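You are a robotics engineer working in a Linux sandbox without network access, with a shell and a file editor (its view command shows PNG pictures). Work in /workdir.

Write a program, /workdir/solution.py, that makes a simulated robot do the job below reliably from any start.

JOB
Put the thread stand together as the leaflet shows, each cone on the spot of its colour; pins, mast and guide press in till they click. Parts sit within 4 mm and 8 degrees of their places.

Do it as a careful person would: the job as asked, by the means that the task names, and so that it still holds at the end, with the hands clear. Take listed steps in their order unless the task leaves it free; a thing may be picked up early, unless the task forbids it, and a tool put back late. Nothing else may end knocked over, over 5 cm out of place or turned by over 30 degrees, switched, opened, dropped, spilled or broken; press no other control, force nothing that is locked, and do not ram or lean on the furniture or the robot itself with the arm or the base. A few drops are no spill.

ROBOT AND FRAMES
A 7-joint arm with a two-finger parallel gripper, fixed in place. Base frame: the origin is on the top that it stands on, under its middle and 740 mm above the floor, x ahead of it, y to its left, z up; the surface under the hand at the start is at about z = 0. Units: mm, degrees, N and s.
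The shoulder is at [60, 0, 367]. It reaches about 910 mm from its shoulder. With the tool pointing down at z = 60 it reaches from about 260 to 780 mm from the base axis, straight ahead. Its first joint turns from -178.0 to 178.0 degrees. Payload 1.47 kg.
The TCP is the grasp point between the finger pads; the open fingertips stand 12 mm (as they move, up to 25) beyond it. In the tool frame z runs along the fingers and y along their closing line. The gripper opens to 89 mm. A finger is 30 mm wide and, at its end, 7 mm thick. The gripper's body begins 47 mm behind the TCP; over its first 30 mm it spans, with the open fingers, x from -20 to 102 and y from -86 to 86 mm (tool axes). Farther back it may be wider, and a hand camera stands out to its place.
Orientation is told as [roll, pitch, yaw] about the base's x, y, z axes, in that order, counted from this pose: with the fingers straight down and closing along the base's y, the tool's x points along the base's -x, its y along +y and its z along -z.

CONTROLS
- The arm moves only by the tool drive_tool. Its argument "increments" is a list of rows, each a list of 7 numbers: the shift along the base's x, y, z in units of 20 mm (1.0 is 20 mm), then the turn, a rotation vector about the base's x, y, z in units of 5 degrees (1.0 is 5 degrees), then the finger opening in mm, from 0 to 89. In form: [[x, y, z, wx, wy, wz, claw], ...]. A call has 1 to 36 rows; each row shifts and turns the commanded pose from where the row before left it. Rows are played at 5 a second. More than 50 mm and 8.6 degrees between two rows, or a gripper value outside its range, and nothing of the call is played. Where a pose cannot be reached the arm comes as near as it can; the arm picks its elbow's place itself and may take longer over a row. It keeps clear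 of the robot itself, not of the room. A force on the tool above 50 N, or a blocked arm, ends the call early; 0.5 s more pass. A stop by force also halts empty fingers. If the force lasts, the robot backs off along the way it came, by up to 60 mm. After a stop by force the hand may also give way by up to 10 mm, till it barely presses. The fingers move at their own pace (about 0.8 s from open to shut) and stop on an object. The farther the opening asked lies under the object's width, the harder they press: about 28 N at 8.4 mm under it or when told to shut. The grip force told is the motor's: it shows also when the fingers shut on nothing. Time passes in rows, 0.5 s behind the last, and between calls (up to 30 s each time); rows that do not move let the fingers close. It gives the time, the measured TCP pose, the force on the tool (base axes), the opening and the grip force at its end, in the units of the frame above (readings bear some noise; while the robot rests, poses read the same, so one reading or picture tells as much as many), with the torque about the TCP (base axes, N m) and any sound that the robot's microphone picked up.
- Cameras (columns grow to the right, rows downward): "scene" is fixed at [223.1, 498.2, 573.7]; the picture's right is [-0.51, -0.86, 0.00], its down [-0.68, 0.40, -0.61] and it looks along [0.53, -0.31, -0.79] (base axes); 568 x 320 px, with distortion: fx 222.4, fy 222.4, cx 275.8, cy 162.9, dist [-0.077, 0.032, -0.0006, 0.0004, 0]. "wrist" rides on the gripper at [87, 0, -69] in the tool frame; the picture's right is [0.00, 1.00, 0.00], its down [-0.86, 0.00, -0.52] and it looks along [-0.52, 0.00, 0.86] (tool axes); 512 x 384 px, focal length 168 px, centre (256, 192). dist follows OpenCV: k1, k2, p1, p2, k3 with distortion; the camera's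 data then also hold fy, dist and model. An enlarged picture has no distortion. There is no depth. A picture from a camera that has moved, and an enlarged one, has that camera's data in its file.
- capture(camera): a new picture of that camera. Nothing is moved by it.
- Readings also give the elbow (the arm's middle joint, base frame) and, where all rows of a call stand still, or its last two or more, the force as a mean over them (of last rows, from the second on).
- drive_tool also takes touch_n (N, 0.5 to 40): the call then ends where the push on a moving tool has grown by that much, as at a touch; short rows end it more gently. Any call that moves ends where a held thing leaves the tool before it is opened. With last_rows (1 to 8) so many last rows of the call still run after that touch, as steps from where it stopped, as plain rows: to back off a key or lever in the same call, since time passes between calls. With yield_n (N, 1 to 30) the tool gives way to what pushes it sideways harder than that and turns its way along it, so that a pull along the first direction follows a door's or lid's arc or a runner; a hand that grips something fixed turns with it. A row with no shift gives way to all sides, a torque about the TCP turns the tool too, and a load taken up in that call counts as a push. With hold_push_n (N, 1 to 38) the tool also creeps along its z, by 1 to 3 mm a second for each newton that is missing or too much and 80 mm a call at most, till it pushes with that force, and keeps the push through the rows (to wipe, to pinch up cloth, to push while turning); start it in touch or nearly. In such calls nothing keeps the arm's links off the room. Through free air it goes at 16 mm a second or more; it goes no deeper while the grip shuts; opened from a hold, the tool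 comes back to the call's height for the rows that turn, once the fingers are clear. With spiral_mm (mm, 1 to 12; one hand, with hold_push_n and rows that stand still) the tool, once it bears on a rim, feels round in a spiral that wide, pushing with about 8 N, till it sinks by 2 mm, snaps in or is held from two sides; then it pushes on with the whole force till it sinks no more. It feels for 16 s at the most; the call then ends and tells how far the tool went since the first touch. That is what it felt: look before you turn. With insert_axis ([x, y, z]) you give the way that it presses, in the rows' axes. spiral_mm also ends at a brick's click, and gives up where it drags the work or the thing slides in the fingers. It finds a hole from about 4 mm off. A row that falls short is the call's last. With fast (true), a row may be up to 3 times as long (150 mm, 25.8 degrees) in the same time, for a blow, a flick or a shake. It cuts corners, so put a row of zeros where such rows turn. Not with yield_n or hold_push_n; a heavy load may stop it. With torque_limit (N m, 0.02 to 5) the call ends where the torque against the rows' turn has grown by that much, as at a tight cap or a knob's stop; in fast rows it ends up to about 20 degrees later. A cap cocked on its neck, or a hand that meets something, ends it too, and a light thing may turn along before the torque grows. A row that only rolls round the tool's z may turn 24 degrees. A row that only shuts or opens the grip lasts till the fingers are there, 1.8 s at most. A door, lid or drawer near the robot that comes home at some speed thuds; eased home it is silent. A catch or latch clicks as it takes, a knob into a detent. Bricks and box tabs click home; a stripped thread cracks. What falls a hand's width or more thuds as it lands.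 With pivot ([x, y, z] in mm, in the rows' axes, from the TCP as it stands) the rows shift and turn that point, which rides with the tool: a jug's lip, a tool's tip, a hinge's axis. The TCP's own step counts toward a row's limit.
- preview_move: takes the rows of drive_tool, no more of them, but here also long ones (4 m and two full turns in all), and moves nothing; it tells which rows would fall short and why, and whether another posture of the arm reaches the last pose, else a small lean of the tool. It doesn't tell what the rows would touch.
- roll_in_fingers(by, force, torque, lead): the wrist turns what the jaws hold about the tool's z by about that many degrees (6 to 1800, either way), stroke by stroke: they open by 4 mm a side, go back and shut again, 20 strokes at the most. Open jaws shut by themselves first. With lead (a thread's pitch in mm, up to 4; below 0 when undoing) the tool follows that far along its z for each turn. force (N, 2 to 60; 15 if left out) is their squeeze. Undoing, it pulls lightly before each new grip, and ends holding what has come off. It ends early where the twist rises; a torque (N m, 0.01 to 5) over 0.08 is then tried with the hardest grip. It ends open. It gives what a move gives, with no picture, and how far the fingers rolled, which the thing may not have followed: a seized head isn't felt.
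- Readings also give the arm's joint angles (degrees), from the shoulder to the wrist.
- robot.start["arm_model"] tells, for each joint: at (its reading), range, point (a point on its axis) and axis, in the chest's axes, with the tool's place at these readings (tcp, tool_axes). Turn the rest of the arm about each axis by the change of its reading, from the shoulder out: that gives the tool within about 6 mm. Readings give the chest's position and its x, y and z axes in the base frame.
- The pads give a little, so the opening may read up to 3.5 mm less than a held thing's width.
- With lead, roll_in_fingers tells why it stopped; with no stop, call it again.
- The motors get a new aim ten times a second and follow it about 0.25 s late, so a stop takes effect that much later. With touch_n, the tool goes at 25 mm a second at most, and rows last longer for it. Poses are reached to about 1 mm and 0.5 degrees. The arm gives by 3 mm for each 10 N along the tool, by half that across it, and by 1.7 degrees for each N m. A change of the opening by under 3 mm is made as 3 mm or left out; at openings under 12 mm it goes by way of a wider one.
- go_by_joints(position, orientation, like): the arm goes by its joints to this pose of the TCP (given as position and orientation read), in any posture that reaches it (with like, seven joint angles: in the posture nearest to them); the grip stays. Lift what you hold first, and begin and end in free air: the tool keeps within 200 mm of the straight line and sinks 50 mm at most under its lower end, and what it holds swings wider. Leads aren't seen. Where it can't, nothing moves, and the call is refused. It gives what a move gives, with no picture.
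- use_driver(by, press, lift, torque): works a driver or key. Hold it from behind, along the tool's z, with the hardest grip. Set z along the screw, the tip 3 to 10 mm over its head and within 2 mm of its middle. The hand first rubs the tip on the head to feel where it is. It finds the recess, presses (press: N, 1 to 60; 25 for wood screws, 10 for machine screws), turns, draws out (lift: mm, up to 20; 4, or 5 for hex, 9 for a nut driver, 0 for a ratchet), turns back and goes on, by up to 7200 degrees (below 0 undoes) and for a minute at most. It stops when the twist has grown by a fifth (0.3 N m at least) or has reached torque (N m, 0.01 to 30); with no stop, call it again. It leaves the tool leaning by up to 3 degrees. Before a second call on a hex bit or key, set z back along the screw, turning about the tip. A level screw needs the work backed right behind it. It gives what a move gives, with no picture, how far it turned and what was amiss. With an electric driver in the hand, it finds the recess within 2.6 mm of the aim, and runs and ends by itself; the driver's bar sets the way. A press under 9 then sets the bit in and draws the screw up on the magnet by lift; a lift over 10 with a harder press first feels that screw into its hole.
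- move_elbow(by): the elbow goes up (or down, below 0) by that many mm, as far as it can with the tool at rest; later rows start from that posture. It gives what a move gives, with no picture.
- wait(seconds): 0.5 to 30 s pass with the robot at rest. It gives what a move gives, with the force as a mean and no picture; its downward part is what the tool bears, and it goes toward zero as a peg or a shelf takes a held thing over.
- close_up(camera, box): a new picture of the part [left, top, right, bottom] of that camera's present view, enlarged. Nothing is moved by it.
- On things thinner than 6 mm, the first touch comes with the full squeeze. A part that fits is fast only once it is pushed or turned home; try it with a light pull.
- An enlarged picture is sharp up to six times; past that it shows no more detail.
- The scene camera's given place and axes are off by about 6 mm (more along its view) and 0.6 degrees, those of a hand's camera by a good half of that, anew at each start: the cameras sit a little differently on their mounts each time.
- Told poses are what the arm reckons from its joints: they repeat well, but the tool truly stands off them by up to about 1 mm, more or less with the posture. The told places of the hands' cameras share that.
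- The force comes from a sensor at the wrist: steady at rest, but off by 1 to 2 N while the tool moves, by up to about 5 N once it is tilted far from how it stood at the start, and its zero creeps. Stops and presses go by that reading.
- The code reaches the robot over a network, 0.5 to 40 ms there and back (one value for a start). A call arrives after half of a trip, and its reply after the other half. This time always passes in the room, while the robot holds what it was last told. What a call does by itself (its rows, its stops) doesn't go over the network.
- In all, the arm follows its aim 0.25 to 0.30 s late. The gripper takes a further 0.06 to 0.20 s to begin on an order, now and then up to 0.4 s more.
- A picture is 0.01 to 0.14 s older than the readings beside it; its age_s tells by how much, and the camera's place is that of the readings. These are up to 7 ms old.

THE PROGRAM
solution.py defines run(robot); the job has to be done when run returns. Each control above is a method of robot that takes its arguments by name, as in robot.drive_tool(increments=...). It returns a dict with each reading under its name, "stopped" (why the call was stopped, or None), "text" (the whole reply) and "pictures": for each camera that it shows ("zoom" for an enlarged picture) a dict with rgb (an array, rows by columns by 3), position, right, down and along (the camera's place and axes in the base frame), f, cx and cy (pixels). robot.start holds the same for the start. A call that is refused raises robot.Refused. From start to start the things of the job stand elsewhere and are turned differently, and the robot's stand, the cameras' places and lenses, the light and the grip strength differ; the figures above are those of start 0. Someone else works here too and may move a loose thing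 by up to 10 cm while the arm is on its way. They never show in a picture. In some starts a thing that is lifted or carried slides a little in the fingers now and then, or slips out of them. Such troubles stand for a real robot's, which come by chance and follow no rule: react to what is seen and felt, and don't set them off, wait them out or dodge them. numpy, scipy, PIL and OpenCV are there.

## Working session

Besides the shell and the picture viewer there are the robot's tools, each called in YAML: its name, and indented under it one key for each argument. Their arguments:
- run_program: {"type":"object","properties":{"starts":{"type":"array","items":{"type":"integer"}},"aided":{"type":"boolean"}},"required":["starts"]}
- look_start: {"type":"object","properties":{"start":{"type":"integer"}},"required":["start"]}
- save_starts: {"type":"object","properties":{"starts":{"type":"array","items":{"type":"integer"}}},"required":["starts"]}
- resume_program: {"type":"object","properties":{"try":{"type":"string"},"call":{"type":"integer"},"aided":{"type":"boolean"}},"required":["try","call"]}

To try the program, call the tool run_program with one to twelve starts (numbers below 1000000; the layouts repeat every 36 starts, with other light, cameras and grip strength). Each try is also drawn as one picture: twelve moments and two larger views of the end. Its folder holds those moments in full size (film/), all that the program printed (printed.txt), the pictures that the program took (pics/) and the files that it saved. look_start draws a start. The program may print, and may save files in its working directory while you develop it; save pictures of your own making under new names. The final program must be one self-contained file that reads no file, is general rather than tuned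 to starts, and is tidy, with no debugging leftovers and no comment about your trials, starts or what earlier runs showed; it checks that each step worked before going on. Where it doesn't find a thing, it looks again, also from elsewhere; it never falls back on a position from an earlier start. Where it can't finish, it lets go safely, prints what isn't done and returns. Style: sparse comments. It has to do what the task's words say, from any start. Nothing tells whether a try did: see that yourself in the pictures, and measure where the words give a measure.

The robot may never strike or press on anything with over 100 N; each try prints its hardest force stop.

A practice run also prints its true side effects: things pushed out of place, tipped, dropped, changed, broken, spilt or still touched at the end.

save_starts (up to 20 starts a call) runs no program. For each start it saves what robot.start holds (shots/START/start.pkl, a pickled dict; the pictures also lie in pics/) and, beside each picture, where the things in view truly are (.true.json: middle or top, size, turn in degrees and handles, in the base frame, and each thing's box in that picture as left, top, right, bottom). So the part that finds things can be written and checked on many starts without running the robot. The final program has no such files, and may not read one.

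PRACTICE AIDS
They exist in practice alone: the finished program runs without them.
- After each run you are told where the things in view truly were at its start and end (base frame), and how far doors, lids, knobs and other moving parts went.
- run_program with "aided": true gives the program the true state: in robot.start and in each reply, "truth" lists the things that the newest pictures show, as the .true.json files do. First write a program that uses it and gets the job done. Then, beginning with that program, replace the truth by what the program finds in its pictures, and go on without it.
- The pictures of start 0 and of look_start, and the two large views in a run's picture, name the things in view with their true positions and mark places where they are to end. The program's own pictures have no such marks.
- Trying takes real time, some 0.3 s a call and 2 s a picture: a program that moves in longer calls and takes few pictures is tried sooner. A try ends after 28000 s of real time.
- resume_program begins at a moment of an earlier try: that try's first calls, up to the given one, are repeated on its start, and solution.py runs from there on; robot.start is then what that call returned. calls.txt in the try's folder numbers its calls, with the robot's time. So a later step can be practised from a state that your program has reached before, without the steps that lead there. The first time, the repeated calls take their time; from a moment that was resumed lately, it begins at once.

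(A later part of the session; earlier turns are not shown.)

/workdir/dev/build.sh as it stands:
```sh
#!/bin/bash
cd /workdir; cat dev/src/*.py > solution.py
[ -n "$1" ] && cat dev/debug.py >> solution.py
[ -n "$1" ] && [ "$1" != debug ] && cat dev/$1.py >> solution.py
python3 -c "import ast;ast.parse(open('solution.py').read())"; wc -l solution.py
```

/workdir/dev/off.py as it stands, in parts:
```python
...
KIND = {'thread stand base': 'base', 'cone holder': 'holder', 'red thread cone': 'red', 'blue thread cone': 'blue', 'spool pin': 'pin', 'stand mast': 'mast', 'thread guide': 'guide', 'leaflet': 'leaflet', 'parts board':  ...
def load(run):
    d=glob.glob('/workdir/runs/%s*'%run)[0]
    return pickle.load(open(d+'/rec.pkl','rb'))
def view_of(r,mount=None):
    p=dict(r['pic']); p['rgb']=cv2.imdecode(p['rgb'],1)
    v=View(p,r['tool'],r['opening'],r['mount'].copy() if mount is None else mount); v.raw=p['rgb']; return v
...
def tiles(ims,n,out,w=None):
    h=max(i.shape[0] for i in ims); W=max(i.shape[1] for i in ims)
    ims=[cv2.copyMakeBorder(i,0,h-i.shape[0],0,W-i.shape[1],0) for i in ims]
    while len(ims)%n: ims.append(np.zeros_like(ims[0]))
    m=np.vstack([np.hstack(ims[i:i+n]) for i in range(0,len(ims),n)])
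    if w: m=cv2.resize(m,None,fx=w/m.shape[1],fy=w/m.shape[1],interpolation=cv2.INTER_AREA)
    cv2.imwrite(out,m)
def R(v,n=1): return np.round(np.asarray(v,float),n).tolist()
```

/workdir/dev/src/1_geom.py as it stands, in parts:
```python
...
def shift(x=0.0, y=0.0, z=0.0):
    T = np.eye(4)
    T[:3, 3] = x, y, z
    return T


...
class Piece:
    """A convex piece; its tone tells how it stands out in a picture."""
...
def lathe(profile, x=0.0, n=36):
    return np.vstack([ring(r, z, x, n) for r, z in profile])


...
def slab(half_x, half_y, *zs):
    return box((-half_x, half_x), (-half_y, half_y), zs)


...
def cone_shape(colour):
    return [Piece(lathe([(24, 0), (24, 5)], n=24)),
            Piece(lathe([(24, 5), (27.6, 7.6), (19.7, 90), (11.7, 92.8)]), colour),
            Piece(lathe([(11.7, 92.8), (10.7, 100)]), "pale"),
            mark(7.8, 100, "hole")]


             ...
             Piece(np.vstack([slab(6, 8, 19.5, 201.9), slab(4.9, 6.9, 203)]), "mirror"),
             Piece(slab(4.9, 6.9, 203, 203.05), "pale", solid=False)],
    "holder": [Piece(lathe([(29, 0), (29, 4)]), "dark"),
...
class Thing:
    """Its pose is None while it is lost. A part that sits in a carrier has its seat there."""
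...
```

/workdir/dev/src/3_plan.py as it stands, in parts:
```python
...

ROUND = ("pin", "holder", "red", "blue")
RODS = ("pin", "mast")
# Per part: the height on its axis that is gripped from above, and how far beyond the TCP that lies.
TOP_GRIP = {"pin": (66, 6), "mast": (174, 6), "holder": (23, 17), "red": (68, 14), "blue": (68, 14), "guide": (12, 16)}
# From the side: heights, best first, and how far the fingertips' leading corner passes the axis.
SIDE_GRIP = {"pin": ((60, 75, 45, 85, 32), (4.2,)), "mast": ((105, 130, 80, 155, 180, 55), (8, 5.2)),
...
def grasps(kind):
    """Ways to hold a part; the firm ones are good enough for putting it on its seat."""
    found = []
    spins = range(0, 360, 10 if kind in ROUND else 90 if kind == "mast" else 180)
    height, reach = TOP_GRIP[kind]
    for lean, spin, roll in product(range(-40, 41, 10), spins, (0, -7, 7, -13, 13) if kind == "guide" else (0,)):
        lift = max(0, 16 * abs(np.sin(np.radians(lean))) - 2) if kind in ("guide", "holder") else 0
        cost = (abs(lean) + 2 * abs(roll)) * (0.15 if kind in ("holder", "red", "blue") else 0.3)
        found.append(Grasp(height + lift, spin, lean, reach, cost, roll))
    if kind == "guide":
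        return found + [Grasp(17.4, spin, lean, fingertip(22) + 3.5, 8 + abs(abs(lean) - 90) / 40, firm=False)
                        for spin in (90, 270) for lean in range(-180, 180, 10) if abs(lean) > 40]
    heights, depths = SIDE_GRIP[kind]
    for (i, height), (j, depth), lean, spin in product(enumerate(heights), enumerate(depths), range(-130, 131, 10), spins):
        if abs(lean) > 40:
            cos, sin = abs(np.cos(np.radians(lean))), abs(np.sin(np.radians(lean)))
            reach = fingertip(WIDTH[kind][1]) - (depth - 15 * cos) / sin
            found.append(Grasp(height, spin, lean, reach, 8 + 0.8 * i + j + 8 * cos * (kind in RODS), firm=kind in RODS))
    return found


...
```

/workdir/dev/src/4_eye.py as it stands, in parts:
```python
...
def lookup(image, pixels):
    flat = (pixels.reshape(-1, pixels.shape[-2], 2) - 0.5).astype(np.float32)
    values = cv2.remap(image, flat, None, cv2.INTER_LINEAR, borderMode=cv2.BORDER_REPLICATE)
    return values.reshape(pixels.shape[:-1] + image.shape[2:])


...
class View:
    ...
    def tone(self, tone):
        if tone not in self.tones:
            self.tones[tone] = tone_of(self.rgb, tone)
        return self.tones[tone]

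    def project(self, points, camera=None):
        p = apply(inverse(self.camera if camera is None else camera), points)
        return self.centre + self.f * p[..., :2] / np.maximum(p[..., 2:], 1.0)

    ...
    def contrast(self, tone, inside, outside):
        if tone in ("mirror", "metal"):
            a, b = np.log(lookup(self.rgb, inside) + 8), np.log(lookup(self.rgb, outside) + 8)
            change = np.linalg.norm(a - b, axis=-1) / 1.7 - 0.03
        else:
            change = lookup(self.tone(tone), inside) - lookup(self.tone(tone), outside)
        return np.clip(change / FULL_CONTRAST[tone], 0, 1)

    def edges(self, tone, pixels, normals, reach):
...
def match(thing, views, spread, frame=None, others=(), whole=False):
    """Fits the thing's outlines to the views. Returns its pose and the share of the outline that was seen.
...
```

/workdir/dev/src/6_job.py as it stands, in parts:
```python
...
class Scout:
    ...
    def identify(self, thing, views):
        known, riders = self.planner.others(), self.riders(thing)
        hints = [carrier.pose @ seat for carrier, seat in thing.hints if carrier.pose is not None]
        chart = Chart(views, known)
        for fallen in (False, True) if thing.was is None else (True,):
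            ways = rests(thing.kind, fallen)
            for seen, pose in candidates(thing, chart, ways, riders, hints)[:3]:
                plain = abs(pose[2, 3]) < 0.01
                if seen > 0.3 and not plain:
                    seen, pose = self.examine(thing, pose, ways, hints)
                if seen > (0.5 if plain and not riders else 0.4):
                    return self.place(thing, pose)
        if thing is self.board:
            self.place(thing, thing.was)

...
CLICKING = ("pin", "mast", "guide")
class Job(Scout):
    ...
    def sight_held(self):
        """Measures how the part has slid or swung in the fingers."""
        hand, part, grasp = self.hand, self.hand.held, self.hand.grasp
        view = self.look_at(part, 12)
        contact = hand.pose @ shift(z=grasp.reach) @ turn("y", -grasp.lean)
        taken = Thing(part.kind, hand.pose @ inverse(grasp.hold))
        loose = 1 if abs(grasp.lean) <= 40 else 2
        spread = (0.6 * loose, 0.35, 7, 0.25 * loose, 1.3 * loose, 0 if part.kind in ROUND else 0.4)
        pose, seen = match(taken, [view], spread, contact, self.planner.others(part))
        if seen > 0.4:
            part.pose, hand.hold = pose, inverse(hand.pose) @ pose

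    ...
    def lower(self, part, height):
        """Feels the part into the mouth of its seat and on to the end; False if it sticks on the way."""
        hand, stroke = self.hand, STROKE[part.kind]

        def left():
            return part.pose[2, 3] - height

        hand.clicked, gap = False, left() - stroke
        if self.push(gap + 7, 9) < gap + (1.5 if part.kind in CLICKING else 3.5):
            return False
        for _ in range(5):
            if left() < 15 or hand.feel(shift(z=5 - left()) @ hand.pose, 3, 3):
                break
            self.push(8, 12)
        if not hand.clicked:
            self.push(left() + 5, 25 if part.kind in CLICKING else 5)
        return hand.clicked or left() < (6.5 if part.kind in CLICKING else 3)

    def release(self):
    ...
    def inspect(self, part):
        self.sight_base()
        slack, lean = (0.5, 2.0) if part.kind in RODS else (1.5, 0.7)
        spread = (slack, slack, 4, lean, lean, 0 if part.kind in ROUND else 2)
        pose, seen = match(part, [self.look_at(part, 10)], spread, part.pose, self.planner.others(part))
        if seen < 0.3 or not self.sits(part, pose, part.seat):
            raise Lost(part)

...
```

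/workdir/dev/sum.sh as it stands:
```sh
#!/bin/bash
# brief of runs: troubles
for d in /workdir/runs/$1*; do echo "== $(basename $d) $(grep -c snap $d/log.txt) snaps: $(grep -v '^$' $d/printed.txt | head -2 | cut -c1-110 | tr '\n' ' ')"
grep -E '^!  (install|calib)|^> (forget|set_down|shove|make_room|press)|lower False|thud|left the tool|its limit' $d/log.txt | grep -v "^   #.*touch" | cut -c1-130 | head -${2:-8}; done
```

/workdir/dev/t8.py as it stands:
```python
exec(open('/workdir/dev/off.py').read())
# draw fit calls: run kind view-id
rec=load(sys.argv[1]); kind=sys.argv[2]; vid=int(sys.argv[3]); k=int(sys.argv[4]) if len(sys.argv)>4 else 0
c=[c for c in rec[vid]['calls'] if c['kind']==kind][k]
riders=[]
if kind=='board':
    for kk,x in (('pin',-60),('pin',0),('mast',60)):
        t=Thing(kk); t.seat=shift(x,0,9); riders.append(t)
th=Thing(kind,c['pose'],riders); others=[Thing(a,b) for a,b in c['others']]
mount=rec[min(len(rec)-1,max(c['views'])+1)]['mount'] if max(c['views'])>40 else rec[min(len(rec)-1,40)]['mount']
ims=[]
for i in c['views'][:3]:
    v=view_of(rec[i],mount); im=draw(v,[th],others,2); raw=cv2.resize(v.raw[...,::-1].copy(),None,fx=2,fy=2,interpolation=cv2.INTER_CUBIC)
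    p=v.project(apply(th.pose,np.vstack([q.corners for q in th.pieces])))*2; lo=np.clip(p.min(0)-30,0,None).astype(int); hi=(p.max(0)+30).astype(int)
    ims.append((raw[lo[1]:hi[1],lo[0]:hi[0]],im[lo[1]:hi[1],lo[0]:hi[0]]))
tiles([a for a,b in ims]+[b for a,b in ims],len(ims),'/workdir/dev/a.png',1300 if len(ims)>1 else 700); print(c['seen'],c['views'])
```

```bash
cd /workdir; python3 dev/t8.py 015_start21 red 111; grep -h -A5 "> put" runs/01[345]*/log.txt | grep " fit" | grep -v base | awk '{k[$4]=k[$4]" "$6} END{for(a in k)print a,k[a]}'
```

```text
0.399124 [111]
guide  0.63 0.67 0.81 0.85 0.56 0.49 0.70 0.72 0.59 0.66 0.73 0.72 0.69 0.59 0.69 0.70 0.68 0.68 0.73 0.82 0.84 0.81 0.76 0.82
red  0.70 0.68 0.98 0.92 0.97 0.97 0.93 0.92 0.91 0.92 0.96 0.95 0.91 0.95 0.98 0.97 0.66 0.86 0.72 0.79 0.36 0.40 0.94 0.94
pin  0.53 0.98 0.79 0.86 0.64 0.92 0.62 0.97 0.72 0.97 0.73 0.93 0.78 0.87 0.75 0.87 0.94 0.92 0.65 0.94 0.63 0.98 0.57 0.96 0.76 0.85 0.83 0.90 0.83 0.84 0.67 0.94 0.87 0.98 0.87 0.90 0.79 0.98 0.90 0.88 0.84 1.00 0.84 0.87 0.73 0.96 0.76 0.87 0.68 0.79 0.74 1.00
holder  0.64 0.60 0.71 0.70 0.86 0.68 0.76 0.77 0.76 0.82 0.77 0.75 0.80 0.74 0.72 0.74 0.71 0.71 0.53 0.57 0.75 0.70 0.68 0.69 0.67 0.68 0.79 0.76 0.78 0.80 0.66 0.67 0.68 0.69 0.77 0.67 0.71 0.69 0.72 0.74 0.67 0.62 0.79 0.77 0.71 0.75 0.63 0.64
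mast  0.79 0.86 1.00 1.00 0.93 0.93 1.00 1.00 0.85 0.88 0.83 0.83 0.83 0.80 0.99 1.00 0.69 0.84 1.00 1.00 0.83 0.84 0.97 0.95
blue  0.88 0.87 0.86 0.99 0.74 0.82 0.84 0.89 0.77 0.87 0.81 0.80 0.88 0.87 0.89 0.97 0.87 0.84 0.96 0.97 0.97 0.97 0.91 0.93
```

View /workdir/dev/a.png

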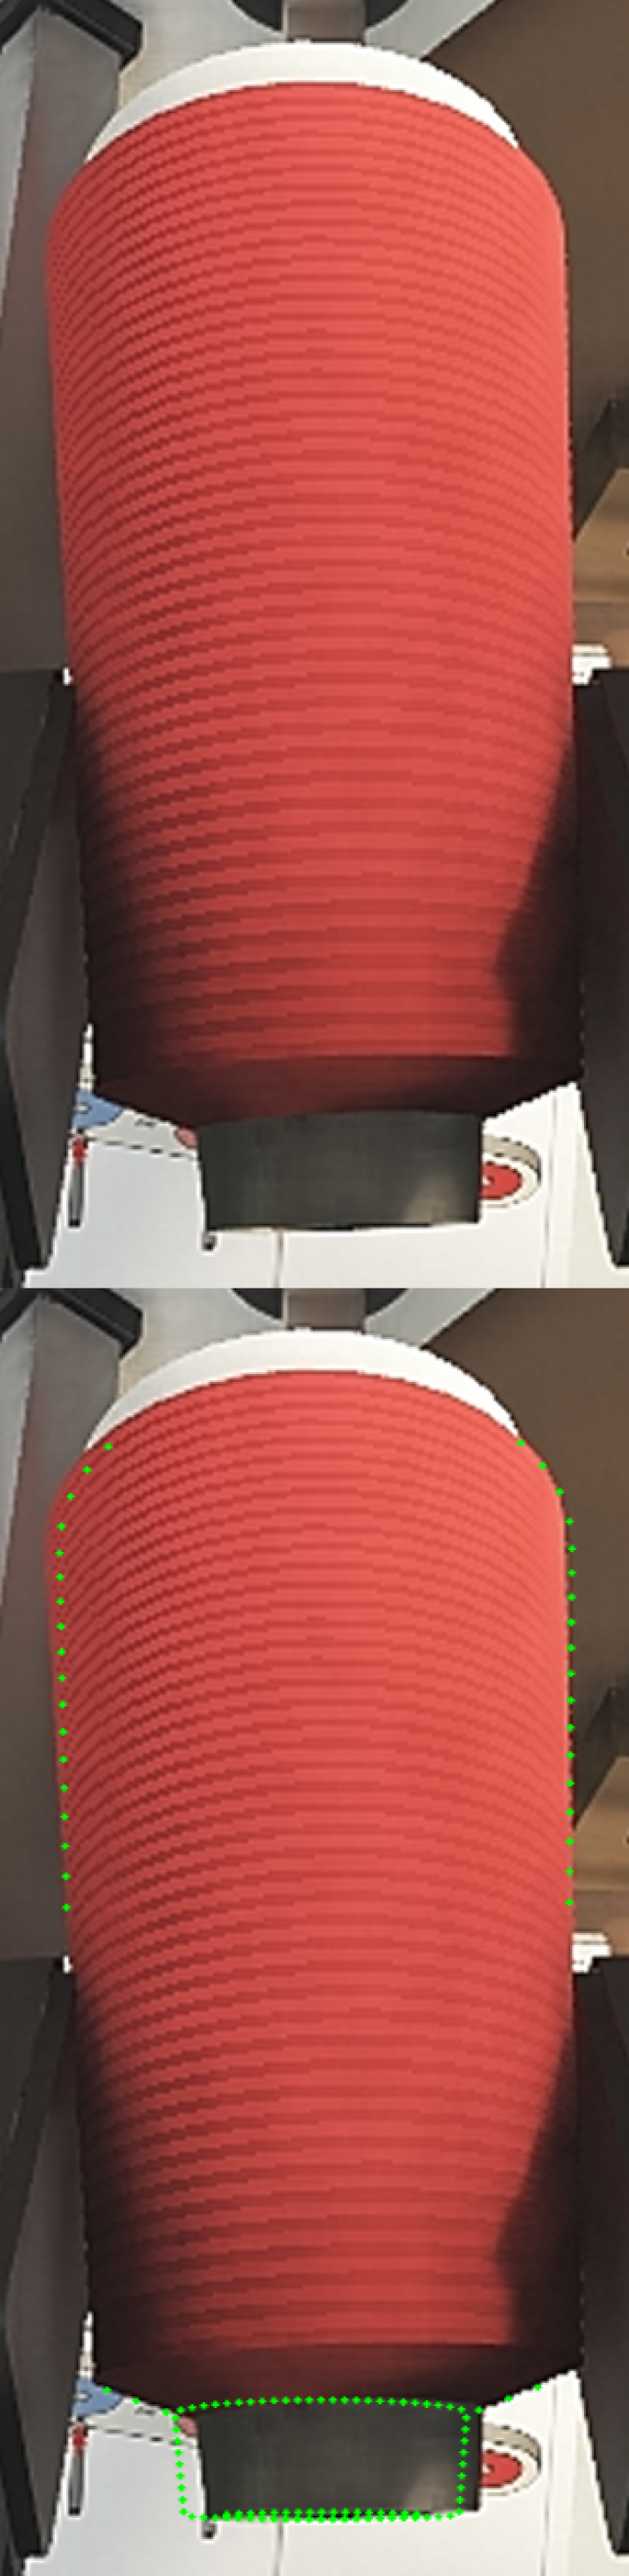

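```bash
cd /workdir; cat > dev/t9.py <<'E'
exec(open('/workdir/dev/off.py').read())
# regression of recorded fits: kinds runprefixes...
import collections
kinds=sys.argv[1].split(','); S=collections.defaultdict(list)
for run in sys.argv[2:]:
  for d in sorted(glob.glob('/workdir/runs/%s*'%run)):
    if not os.path.exists(d+'/rec.pkl'): continue
    rec=pickle.load(open(d+'/rec.pkl','rb')); V={}
    for vi,r in enumerate(rec):
        for c in r['calls']:
            if c['kind'] not in kinds: continue
            riders=[]
            if c['kind']=='board':
                for kk,x in (('pin',-60),('pin',0),('mast',60)):
                    t=Thing(kk); t.seat=shift(x,0,9); riders.append(t)
            sp=tuple(c['spread']); held=sp[2]==7
            if tuple(sp)==(2,2,0,0,0,2): continue
            if held and c['kind'] in('red','blue','holder'): sp=sp[:3]+(float(os.environ.get('ROLL',sp[3])),)+sp[4:]
            mount=rec[min(len(rec)-1,max(max(c['views']),36))]['mount']
            views=[view_of(rec[i],mount) for i in c['views']]
            th=Thing(c['kind'],c['start'],riders); others=[Thing(a,b) for a,b in c['others']]
            pose,seen=match(th,views,sp,c['frame'],others)
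            tr=[t for t in r['truth'] if KIND.get(t['name'])==c['kind']]
            if c['kind']=='board': tr=[t for t in r['truth'] if KIND.get(t['name'])=='pin']
            e=[min([(Thing(c['kind'],p).middle-t['centre'])*((1,1,0) if c['kind']=='board' else 1) for t in tr],key=np.linalg.norm) if tr else np.full(3,99.) for p in (c['pose'],pose)]
            cls='held' if held else 'multi' if len(views)>1 or sp[0]==8 else 'single'
            if np.linalg.norm(e[0])>12: cls='false'
            S[c['kind'],cls].append((c['seen'],seen,np.linalg.norm(e[0][:2]),np.linalg.norm(e[1][:2]),abs(e[0][2]),abs(e[1][2])))
for k,v in sorted(S.items()):
    v=np.array(v); q=(50,90,100) if k[1]=='false' else (0,10,50)
    print(*k,len(v),'seen',R(np.percentile(v[:,0],q),2),'->',R(np.percentile(v[:,1],q),2),*(('xy rms/max',R([np.sqrt((v[:,2]**2).mean()),v[:,2].max()],2),'->',R([np.sqrt((v[:,3]**2).mean()),v[:,3].max()],2),'z',R([np.sqrt((v[:,4]**2).mean()),v[:,4].max()],2),'->',R([np.sqrt((v[:,5]**2).mean()),v[:,5].max()],2)) if k[1]!='false' else ()))
E
python3 - <<'E'
p='dev/src/1_geom.py'; s=open(p).read()
s=s.replace('''[Piece(lathe([(24, 0), (24, 5)], n=24)),''','''[Piece(lathe([(24, 0), (24, 5)], n=24), "any"),''')
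s=s.replace('''Piece(lathe([(11.7, 92.8), (10.7, 100)]), "pale"),''','''Piece(lathe([(11.7, 92.8), (10.7, 100)]), "any"),''')
s=s.replace('''Piece(slab(4.9, 6.9, 203, 203.05), "pale", solid=False)''','''Piece(slab(4.9, 6.9, 203, 203.05), "any", solid=False)''')
s=s.replace('"metal"','"any"')
open(p,'w').write(s)
p='dev/src/4_eye.py'; s=open(p).read(); s=s.replace('"metal"','"any"'); open(p,'w').write(s)
E
export OMP_NUM_THREADS=1 OPENBLAS_NUM_THREADS=1; (ROLL=0.8 python3 dev/t9.py red,blue 014 015 > /tmp/a.txt &  ROLL=0.8 python3 dev/t9.py mast,board,holder 014 015 > /tmp/b.txt; wait); cat /tmp/a.txt /tmp/b.txt
```

```text
blue false 22 seen [0.05, 0.26, 0.3] -> [0.1, 0.27, 0.3]
blue held 21 seen [0.74, 0.8, 0.88] -> [0.85, 0.88, 0.93] xy rms/max [0.59, 0.94] -> [0.64, 1.02] z [0.43, 0.74] -> [0.4, 0.72]
blue multi 24 seen [0.87, 0.94, 0.98] -> [0.22, 0.84, 0.97] xy rms/max [1.97, 3.79] -> [3.92, 13.35] z [0.0, 0.0] -> [0.0, 0.0]
blue single 32 seen [0.92, 0.94, 0.98] -> [0.93, 0.94, 0.98] xy rms/max [0.7, 1.1] -> [0.7, 1.1] z [0.26, 0.7] -> [0.26, 0.7]
red false 10 seen [0.1, 0.31, 0.45] -> [0.21, 0.86, 0.89]
red held 21 seen [0.36, 0.41, 0.92] -> [0.66, 0.68, 0.89] xy rms/max [1.01, 2.44] -> [0.79, 1.54] z [0.5, 1.12] -> [0.5, 1.14]
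red multi 23 seen [0.36, 0.82, 0.95] -> [0.35, 0.78, 0.88] xy rms/max [2.18, 4.4] -> [2.51, 7.31] z [0.89, 4.28] -> [0.82, 3.94]
red single 32 seen [0.63, 0.84, 0.96] -> [0.49, 0.84, 0.96] xy rms/max [0.86, 2.42] -> [0.74, 1.42] z [0.21, 0.79] -> [0.21, 0.79]
board false 39 seen [0.18, 0.27, 0.36] -> [0.17, 0.26, 0.41]
board multi 14 seen [0.33, 0.34, 0.48] -> [0.46, 0.46, 0.51] xy rms/max [1.57, 2.32] -> [1.57, 2.35] z [0.0, 0.0] -> [0.0, 0.0]
holder false 60 seen [0.13, 0.21, 0.26] -> [0.13, 0.21, 0.26]
holder held 40 seen [0.53, 0.64, 0.71] -> [0.53, 0.67, 0.75] xy rms/max [1.23, 2.35] -> [1.24, 2.35] z [0.43, 0.79] -> [0.43, 0.8]
holder multi 36 seen [0.22, 0.95, 0.98] -> [0.22, 0.95, 0.98] xy rms/max [1.84, 5.59] -> [1.84, 5.59] z [0.87, 3.67] -> [0.87, 3.67]
holder single 62 seen [0.72, 0.82, 0.93] -> [0.72, 0.82, 0.93] xy rms/max [1.24, 2.24] -> [1.24, 2.24] z [0.53, 0.92] -> [0.53, 0.92]
mast false 61 seen [0.1, 0.18, 0.42] -> [0.1, 0.17, 0.42]
mast held 20 seen [0.69, 0.82, 0.91] -> [0.56, 0.75, 0.96] xy rms/max [0.72, 1.22] -> [0.76, 1.22] z [0.53, 0.98] -> [1.81, 6.85]
mast multi 6 seen [0.56, 0.58, 0.64] -> [0.38, 0.38, 0.73] xy rms/max [0.71, 1.04] -> [11.45, 27.99] z [0.53, 0.78] -> [1.14, 2.49]
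mast single 21 seen [0.45, 0.66, 0.83] -> [0.56, 0.77, 0.91] xy rms/max [1.46, 4.1] -> [0.73, 1.51] z [2.79, 9.85] -> [0.58, 1.19]
```

```bash
cd /workdir; sed -i 's|^            S\[c\[.kind.\],cls\]|            if os.environ.get("V") and cls!="false" and (np.linalg.norm(e[1])>np.linalg.norm(e[0])+2): print(d[-11:],vi,c["kind"],cls,sp,R([c["seen"],seen],2),R(e[0]),R(e[1]),"start off",R(apart(c["start"],c["pose"])))\n&|' dev/t9.py; export OMP_NUM_THREADS=1 OPENBLAS_NUM_THREADS=1; (V=1 ROLL=0.8 python3 dev/t9.py blue,red 014 015 > /tmp/a.txt &  V=1 python3 dev/t9.py mast 014 015 > /tmp/b.txt; wait); grep -h start /tmp/a.txt /tmp/b.txt
```

```text
014_start33 18 blue multi (8, 8, 0, 0, 0, 0) [0.96, 0.32] [1.0, -1.9, 0.0] [12.9, -3.5, 0.0] start off 35.7
014_start33 99 red multi (3, 3, 4, 4, 4, 0) [0.36, 0.35] [4.2, -1.2, -4.3] [7.2, -1.4, -3.9] start off 1.9
015_start15 19 blue multi (8, 8, 0, 0, 0, 0) [0.87, 0.22] [-1.2, 3.5, 0.0] [10.5, 2.1, 0.0] start off 32.2
/014_start8 63 mast multi (1.5, 1.5, 4, 5, 5, 3) [0.6, 0.38] [-0.0, 0.2, 0.6] [17.2, 22.0, 0.8] start off 3.3
/014_start8 75 mast multi (1.5, 1.5, 4, 5, 5, 3) [0.56, 0.39] [0.4, 0.3, -0.4] [0.6, 1.0, -2.5] start off 2.3
015_start18 64 mast held (0.6, 0.35, 7, 0.25, 1.3, 0.4) [0.69, 0.68] [0.3, 0.1, 0.6] [0.6, -0.2, 3.7] start off 0.5
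015_start18 66 mast held (0.6, 0.35, 7, 0.25, 1.3, 0.4) [0.84, 0.56] [0.1, 0.5, -0.3] [1.0, -0.2, 6.9] start off 0.6
```

```bash
cd /workdir; python3 - <<'E'
p='dev/src/1_geom.py'; s=open(p).read()
s=s.replace('''Piece(slab(4.9, 6.9, 203, 203.05), "any", solid=False)''','''Piece(slab(4.9, 6.9, 203, 203.05), "pale", solid=False)''')
open(p,'w').write(s)
p='dev/src/4_eye.py'; s=open(p).read()
s=s.replace('''        else:
            change = lookup(self.tone(tone), inside) - lookup(self.tone(tone), outside)
''','''        else:
            ground = lookup(self.tone(tone), outside)
            change = lookup(self.tone(tone), inside) - ground
            if tone == "pale":
                change = np.where(ground > self.white(), np.maximum(change, -0.7 * change), change)
''')
s=s.replace('''    def project(self, points, camera=None):''','''    def white(self):
        return float(os.environ.get("W", 4.7))

    def project(self, points, camera=None):''')
open('/tmp/4_eye_try.py','w').write(s)
E
python3 - <<'E'
exec(open('/workdir/dev/off.py').read())
for run,ids in (('015_start15',[20,21]),('015_start21',[68]),('015_start16',[68]),('014_start8',[63])):
    rec=load(run)
    for i in ids:
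        v=view_of(rec[i]); print(run,i,R(np.percentile(v.tone('pale'),[5,25,50,75,95,99]),2))
E
python3 dev/t8.py 015_start21 mast 68
```

```text
015_start15 20 [3.63, 3.78, 3.84, 3.91, 4.07, 5.01]
015_start15 21 [3.66, 3.92, 4.07, 4.29, 5.19, 5.34]
015_start21 68 [3.53, 3.96, 4.14, 4.4, 5.36, 5.44]
015_start16 68 [3.46, 3.72, 3.95, 4.17, 5.16, 5.24]
014_start8 63 [3.67, 3.9, 4.05, 4.27, 5.32, 5.41]
0.77317375 [68]
```

View /workdir/dev/a.png

```text
read_image /workdir/dev/a.png failed: ret.returncode=1, ret.stderr=b'convert: the picture is 700x4949 pixels; each side may be at most 4096\n'
```

```bash
cd /workdir; python3 - <<'E'
p='dev/src/6_job.py'; s=open(p).read()
s=s.replace("if seen > (0.5 if plain and not riders else 0.4):","if seen > (0.4 if not plain else 0.25 if riders and thing.was is None else 0.5):")
s=s.replace("        spread = (0.6 * loose, 0.35, 7, 0.25 * loose, 1.3 * loose, 0 if part.kind in ROUND else 0.4)\n",
"        roll = 0.8 if part.kind in TAPERED else 0.25 * loose\n        spread = (0.6 * loose, 0.35, 7, roll, 1.3 * loose, 0 if part.kind in ROUND else 0.4)\n")
s=s.replace('''        return hand.clicked or left() < (6.5 if part.kind in CLICKING else 3)
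''','''        near = 6.5 if part.kind in CLICKING else 3
        if not hand.clicked and left() > near:
            self.sight_held()
        return hand.clicked or left() < near
''')
s=s.replace("spread = (slack, slack, 4, lean, lean, 0 if part.kind in ROUND else 2)","spread = (slack, slack, 0.5 if part.fast else 4, lean, lean, 0 if part.kind in ROUND else 2)")
open(p,'w').write(s)
p='dev/src/3_plan.py'; s=open(p).read()
s=s.replace('''ROUND = ("pin", "holder", "red", "blue")
RODS = ("pin", "mast")
''','''RODS = ("pin", "mast")
TAPERED = ("holder", "red", "blue")
ROUND = ("pin", *TAPERED)
''').replace('''(0.15 if kind in ("holder", "red", "blue") else 0.3)''','''(0.15 if kind in TAPERED else 0.3)''')
open(p,'w').write(s)
p='dev/hist.py'; s=open(p).read()
s=s.replace("    rec=pickle","    if not os.path.exists(d+'/rec.pkl'): continue\n    rec=pickle"); open(p,'w').write(s)
p='dev/t8.py'; s=open(p).read()
s=s.replace("1300 if len(ims)>1 else 700)","1300 if len(ims)>1 else None)").replace("tiles([a for a,b in ims]+[b for a,b in ims],len(ims),","tiles([a for a,b in ims]+[b for a,b in ims],max(2,len(ims)),"); open(p,'w').write(s)
E
dev/build.sh debug; awk '/left the tool/{f=1;n=0} f{print; n++} /> take/{if(n>3)f=0}' runs/015_start22/log.txt | grep -v "^   #\| aud" | cut -c1-150 | awk '$1!="fit" || $6>0.3'
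```

```text
1653 solution.py
!  install Lost holder
> forget holder call 356
> survey 340 380 90 call 356
> identify holder call 379
 fit v83 n4 holder seen 0.98 at [397.0, 113.4, 22.5] tilt 0 moved [-2.0, -1.6, 0.0] [0.0, 0.0, 0.0] err [-0.0, 1.4, -0.5] tilt 0 dyaw 
> install holder call 379
> take holder call 379
!  install Lost blue
> forget blue call 510
> survey 340 380 90 call 510
> identify blue call 534
 fit v122 n3 blue seen 0.98 at [398.8, -256.8, 50.0] tilt 0 moved [8.8, -5.8, 0.0] [0.0, 0.0, 0.0] err [-0.2, 1.2, 0.0] tilt 0 dyaw 
 fit v122 n4 blue seen 0.98 at [398.8, -256.8, 50.0] tilt 0 moved [-24.2, 15.2, 0.0] [0.0, 0.0, 0.0] err [-0.2, 1.2, 0.0] tilt 0 dyaw 
> install blue call 534
> take blue call 534
```

run_program:
  starts: [15,23,24,25,26,27,28,29,30,31,32,34]
  aided: true

```text
start 15: the program ran to its end; ended at 746 s after 608 calls; force stops 0; side effects: none; picture: runs/016_start15/film.png
truly, at the start (base frame, mm): thread stand base middle [494.0, 44.0, 11.0], turned -10.0 degrees; cone holder middle [244.0, 218.0, 23.0], turned 164.0 degrees; red thread cone middle [594.0, -150.0, 50.0], turned -160.0 degrees; cone holder middle [187.0, 381.0, 23.0], turned -147.0 degrees; blue thread cone middle [755.0, 3.0, 50.0], turned 131.0 degrees; spool pin middle [304.0, 354.0, 57.0], turned -46.0 degrees; spool pin middle [345.0, 311.0, 57.0], turned -46.0 degrees; stand mast middle [387.0, 267.0, 111.0], turned -46.0 degrees; thread guide middle [289.0, 8.0, 11.0], turned -64.0 degrees
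truly, at the end (base frame, mm): thread stand base middle [494.0, 44.0, 11.0], turned -10.0 degrees; cone holder middle [432.0, 55.0, 44.0], turned 109.0 degrees; red thread cone middle [432.0, 55.0, 76.0], turned -133.0 degrees; cone holder middle [558.0, 34.0, 44.0], turned 141.0 degrees; blue thread cone middle [558.0, 35.0, 76.0], turned 137.0 degrees; spool pin middle [558.0, 33.0, 56.0], turned -86.0 degrees; stand mast middle [494.0, 44.0, 110.0], turned -10.0 degrees; thread guide middle [494.0, 44.0, 206.0], turned -10.0 degrees; leaflet middle [581.0, 299.0, 133.0], turned -44.0 degrees
The thread stand is together.

start 23: the simulator could not run this start; take another

start 24: the simulator could not run this start; take another

start 25: the simulator could not run this start; take another

start 26: the program ran to its end; ended at 180 s after 147 calls; force stops 0; side effects: none; picture: runs/016_start26/film.png
truly, at the start (base frame, mm): thread stand base middle [355.0, -233.0, 11.0], turned -165.0 degrees; cone holder middle [613.0, -102.0, 23.0], turned -60.0 degrees; red thread cone middle [528.0, -351.0, 50.0], turned -44.0 degrees; cone holder middle [471.0, -3.0, 23.0], turned -110.0 degrees; blue thread cone middle [746.0, -193.0, 50.0], turned 0.0 degrees; spool pin middle [296.0, 202.0, 57.0], turned -40.0 degrees; spool pin middle [342.0, 164.0, 57.0], turned -40.0 degrees; stand mast middle [388.0, 125.0, 111.0], turned -40.0 degrees; thread guide middle [591.0, -271.0, 11.0], turned 120.0 degrees; parts board middle [342.0, 164.0, 11.0], turned -40.0 degrees; leaflet middle [644.0, 93.0, 133.0], turned -44.0 degrees
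truly, at the end (base frame, mm): thread stand base middle [355.0, -233.0, 11.0], turned -165.0 degrees; cone holder middle [613.0, -102.0, 23.0], turned -60.0 degrees; red thread cone middle [528.0, -351.0, 50.0], turned -44.0 degrees; cone holder middle [471.0, -3.0, 23.0], turned -110.0 degrees; blue thread cone middle [746.0, -193.0, 50.0], turned 0.0 degrees; spool pin middle [490.0, -184.0, 6.0], turned 17.0 degrees; spool pin middle [342.0, 164.0, 57.0], turned -40.0 degrees; stand mast middle [388.0, 125.0, 111.0], turned -40.0 degrees; thread guide middle [591.0, -271.0, 11.0], turned 120.0 degrees; leaflet middle [644.0, 93.0, 133.0], turned -44.0 degrees
Stopped: there is no way to take it. Not put on: spool pin, spool pin, mast, cone holder, cone holder, red cone, blue cone, thread guide.

start 27: the simulator could not run this start; take another

start 28: the program ran to its end; ended at 1020 s after 891 calls; force stops 0; side effects: none; picture: runs/016_start28/film.png
truly, at the start (base frame, mm): thread stand base middle [405.0, 286.0, 11.0], turned 79.0 degrees; cone holder middle [227.0, 217.0, 23.0], turned -14.0 degrees; red thread cone middle [547.0, 233.0, 50.0], turned -81.0 degrees; cone holder middle [61.0, 315.0, 23.0], turned 171.0 degrees; blue thread cone middle [429.0, 462.0, 50.0], turned 162.0 degrees; spool pin middle [169.0, 353.0, 57.0], turned -2.0 degrees; spool pin middle [229.0, 350.0, 57.0], turned -2.0 degrees; stand mast middle [289.0, 348.0, 111.0], turned -2.0 degrees; thread guide middle [634.0, 395.0, 11.0], turned 149.0 degrees; parts board middle [229.0, 350.0, 11.0], turned -2.0 degrees
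truly, at the end (base frame, mm): thread stand base middle [405.0, 286.0, 11.0], turned 79.0 degrees; cone holder middle [394.0, 223.0, 44.0], turned -32.0 degrees; red thread cone middle [394.0, 224.0, 76.0], turned -16.0 degrees; cone holder middle [418.0, 349.0, 44.0], turned 123.0 degrees; blue thread cone middle [417.0, 349.0, 76.0], turned 159.0 degrees; spool pin middle [418.0, 349.0, 56.0], turned -16.0 degrees; stand mast middle [405.0, 286.0, 110.0], turned -101.0 degrees; thread guide middle [405.0, 286.0, 206.0], turned -101.0 degrees; parts board middle [229.0, 350.0, 11.0], turned -2.0 degrees; leaflet middle [358.0, 626.0, 133.0], turned 0.0 degrees
The thread stand is together.

start 29: the simulator could not run this start; take another

start 30: the program ran to its end; ended at 838 s after 702 calls; force stops 0; side effects: none; picture: runs/016_start30/film.png
truly, at the start (base frame, mm): thread stand base middle [506.0, -316.0, 11.0], turned -16.0 degrees; cone holder middle [358.0, -182.0, 23.0], turned -108.0 degrees; red thread cone middle [495.0, -50.0, 50.0], turned 20.0 degrees; cone holder middle [380.0, 211.0, 23.0], turned 47.0 degrees; blue thread cone middle [643.0, -191.0, 50.0], turned -44.0 degrees; spool pin middle [295.0, 107.0, 57.0], turned -56.0 degrees; spool pin middle [329.0, 58.0, 57.0], turned -56.0 degrees; stand mast middle [363.0, 8.0, 111.0], turned -56.0 degrees; thread guide middle [618.0, -41.0, 11.0], turned 129.0 degrees; leaflet middle [696.0, 108.0, 133.0], turned -45.0 degrees; parts board middle [329.0, 58.0, 11.0], turned -56.0 degrees
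truly, at the end (base frame, mm): thread stand base middle [506.0, -316.0, 11.0], turned -16.0 degrees; cone holder middle [568.0, -333.0, 44.0], turned -110.0 degrees; red thread cone middle [444.0, -298.0, 76.0], turned -60.0 degrees; cone holder middle [444.0, -298.0, 44.0], turned -22.0 degrees; blue thread cone middle [567.0, -334.0, 76.0], turned -69.0 degrees; spool pin middle [568.0, -334.0, 56.0], turned -101.0 degrees; stand mast middle [506.0, -316.0, 110.0], turned -16.0 degrees; thread guide middle [506.0, -316.0, 206.0], turned 164.0 degrees
The thread stand is together.

start 31: the simulator could not run this start; take another

start 32: the simulator could not run this start; take another

start 34: the simulator could not run this start; take another
```

```bash
cd /workdir; for s in 23 24 25 27 29 31 32 34; do echo "$s: $(ls -la runs/016_start$s 2>&1 | tail -n +4 | awk '{print $9":"$5}' | tr '\n' ' ')"; done; ls -la runs/015_start19; df -h /workdir /tmp | cat; free -m; du -sh runs; dev/sum.sh 016 | grep -v " 0 snaps: $"
```

```text
23: .link:4096 log.txt:1911 pics:4096 printed.txt:0 solution.py:80223 
24: .link:4096 log.txt:1923 pics:4096 printed.txt:0 solution.py:80223 
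25: .link:4096 log.txt:1307 pics:4096 printed.txt:0 solution.py:80223 
27: .link:4096 log.txt:2219 pics:4096 printed.txt:0 solution.py:80223 
29: .link:4096 log.txt:2120 pics:4096 printed.txt:0 solution.py:80223 
31: .link:4096 log.txt:4092 pics:4096 printed.txt:0 solution.py:80223 
32: .link:4096 log.txt:3221 pics:4096 printed.txt:0 solution.py:80223 
34: .link:4096 log.txt:4089 pics:4096 printed.txt:0 solution.py:80223 
total 104
drwxr-xr-x  4 agent agent  4096 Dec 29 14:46 .
drwxr-xr-x 51 agent agent  4096 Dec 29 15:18 ..
drwxr-xr-x  2 agent agent  4096 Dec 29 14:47 .link
-rw-r--r--  1 agent agent  4973 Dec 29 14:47 log.txt
drwxr-xr-x  2 agent agent  4096 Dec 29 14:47 pics
-rw-r--r--  1 agent agent     0 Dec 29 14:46 printed.txt
-rw-r--r--  1 agent agent 80025 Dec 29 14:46 solution.py
Filesystem      Size  Used Avail Use% Mounted on
/dev/vda        252G  3.6G   78G   5% /
/dev/vda        252G  3.6G   78G   5% /
               total        used        free      shared  buff/cache   available
Mem:            3984         358        3521          13         331        3626
Swap:              0           0           0
2.2G	runs
== 016_start15 4 snaps: The thread stand is together. 
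== 016_start26 0 snaps: Stopped: there is no way to take it. Not put on: spool pin, spool pin, mast, cone holder, cone holder, red con 
   #108 drive 15 [426.3, -185.8, 343.5] F [0.2, 0.1, 0.0] w 0.0 23.0 heard: thud stopped in row 14: the held thing left the tool; 
!  install Lost pin
> forget pin call 108
!  install NoWay there is no way to take it
!  install NoWay there is no way to take it
!  install NoWay there is no way to take it
!  install NoWay there is no way to take it
!  install NoWay there is no way to take it
== 016_start28 4 snaps: The thread stand is together. 
   #107 drive 8 [279.6, 315.1, 313.6] F [-0.1, -0.2, 0.2] w 0.0 21.9 heard: thud stopped in row 4: the held thing left the tool; t
!  install Lost pin
> forget pin call 107
< lower False
> press pin call 232
!  install Lost pin
> forget pin call 253
> press pin call 359
== 016_start30 4 snaps: The thread stand is together. 
   #455 drive 8 [488.7, -164.5, 225.6] F [0.1, 0.2, 0.1] w 0.0 21.3 heard: thud stopped in row 4: the held thing left the tool; th
!  install Lost red
> forget red call 455
!  install Lost blue
> forget blue call 545
```

```bash
cd /workdir; for s in 23 24 25 27 29 31 32 34; do echo "$s: $(tail -1 runs/016_start$s/log.txt | cut -c1-100)"; done; tail -2 runs/015_start19/log.txt | cut -c1-150; dmesg 2>/dev/null | tail -5; ls -la --time-style=full-iso runs/016_start*/log.txt | awk '{print $7,$9}'
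```

```text
23: > identify red call 72
24: > identify red call 72
25: > calibrate_roughly call 72
27: > identify blue call 72
29: > identify blue call 71
31: > calibrate_closely call 72
32: > identify holder call 72
34:  fit v23 n3 guide seen 0.72 at [712.7, -323.8, 11.0] tilt 0 moved [-1.3, -0.8, 0.0] [0.0, 0.0, -1.3]
   #110 go_by 0 [409.3, 314.1, 340.5] F [0.0, 0.0, -0.8] w 88.7 0.0 
   #117 drive 7 [220.5, 441.5, 340.1] F [-0.1, 0.3, -0.4] w 88.7 0.1 
15:44:25.408761242 runs/016_start15/log.txt
15:32:05.028734182 runs/016_start23/log.txt
15:32:00.728734024 runs/016_start24/log.txt
15:18:31.136704434 runs/016_start25/log.txt
15:34:23.856739256 runs/016_start26/log.txt
15:32:13.424734488 runs/016_start27/log.txt
15:49:31.788772440 runs/016_start28/log.txt
15:18:33.400704517 runs/016_start29/log.txt
15:46:24.852765607 runs/016_start30/log.txt
15:32:14.572734530 runs/016_start31/log.txt
15:32:12.536734456 runs/016_start32/log.txt
15:32:16.020734583 runs/016_start34/log.txt
```

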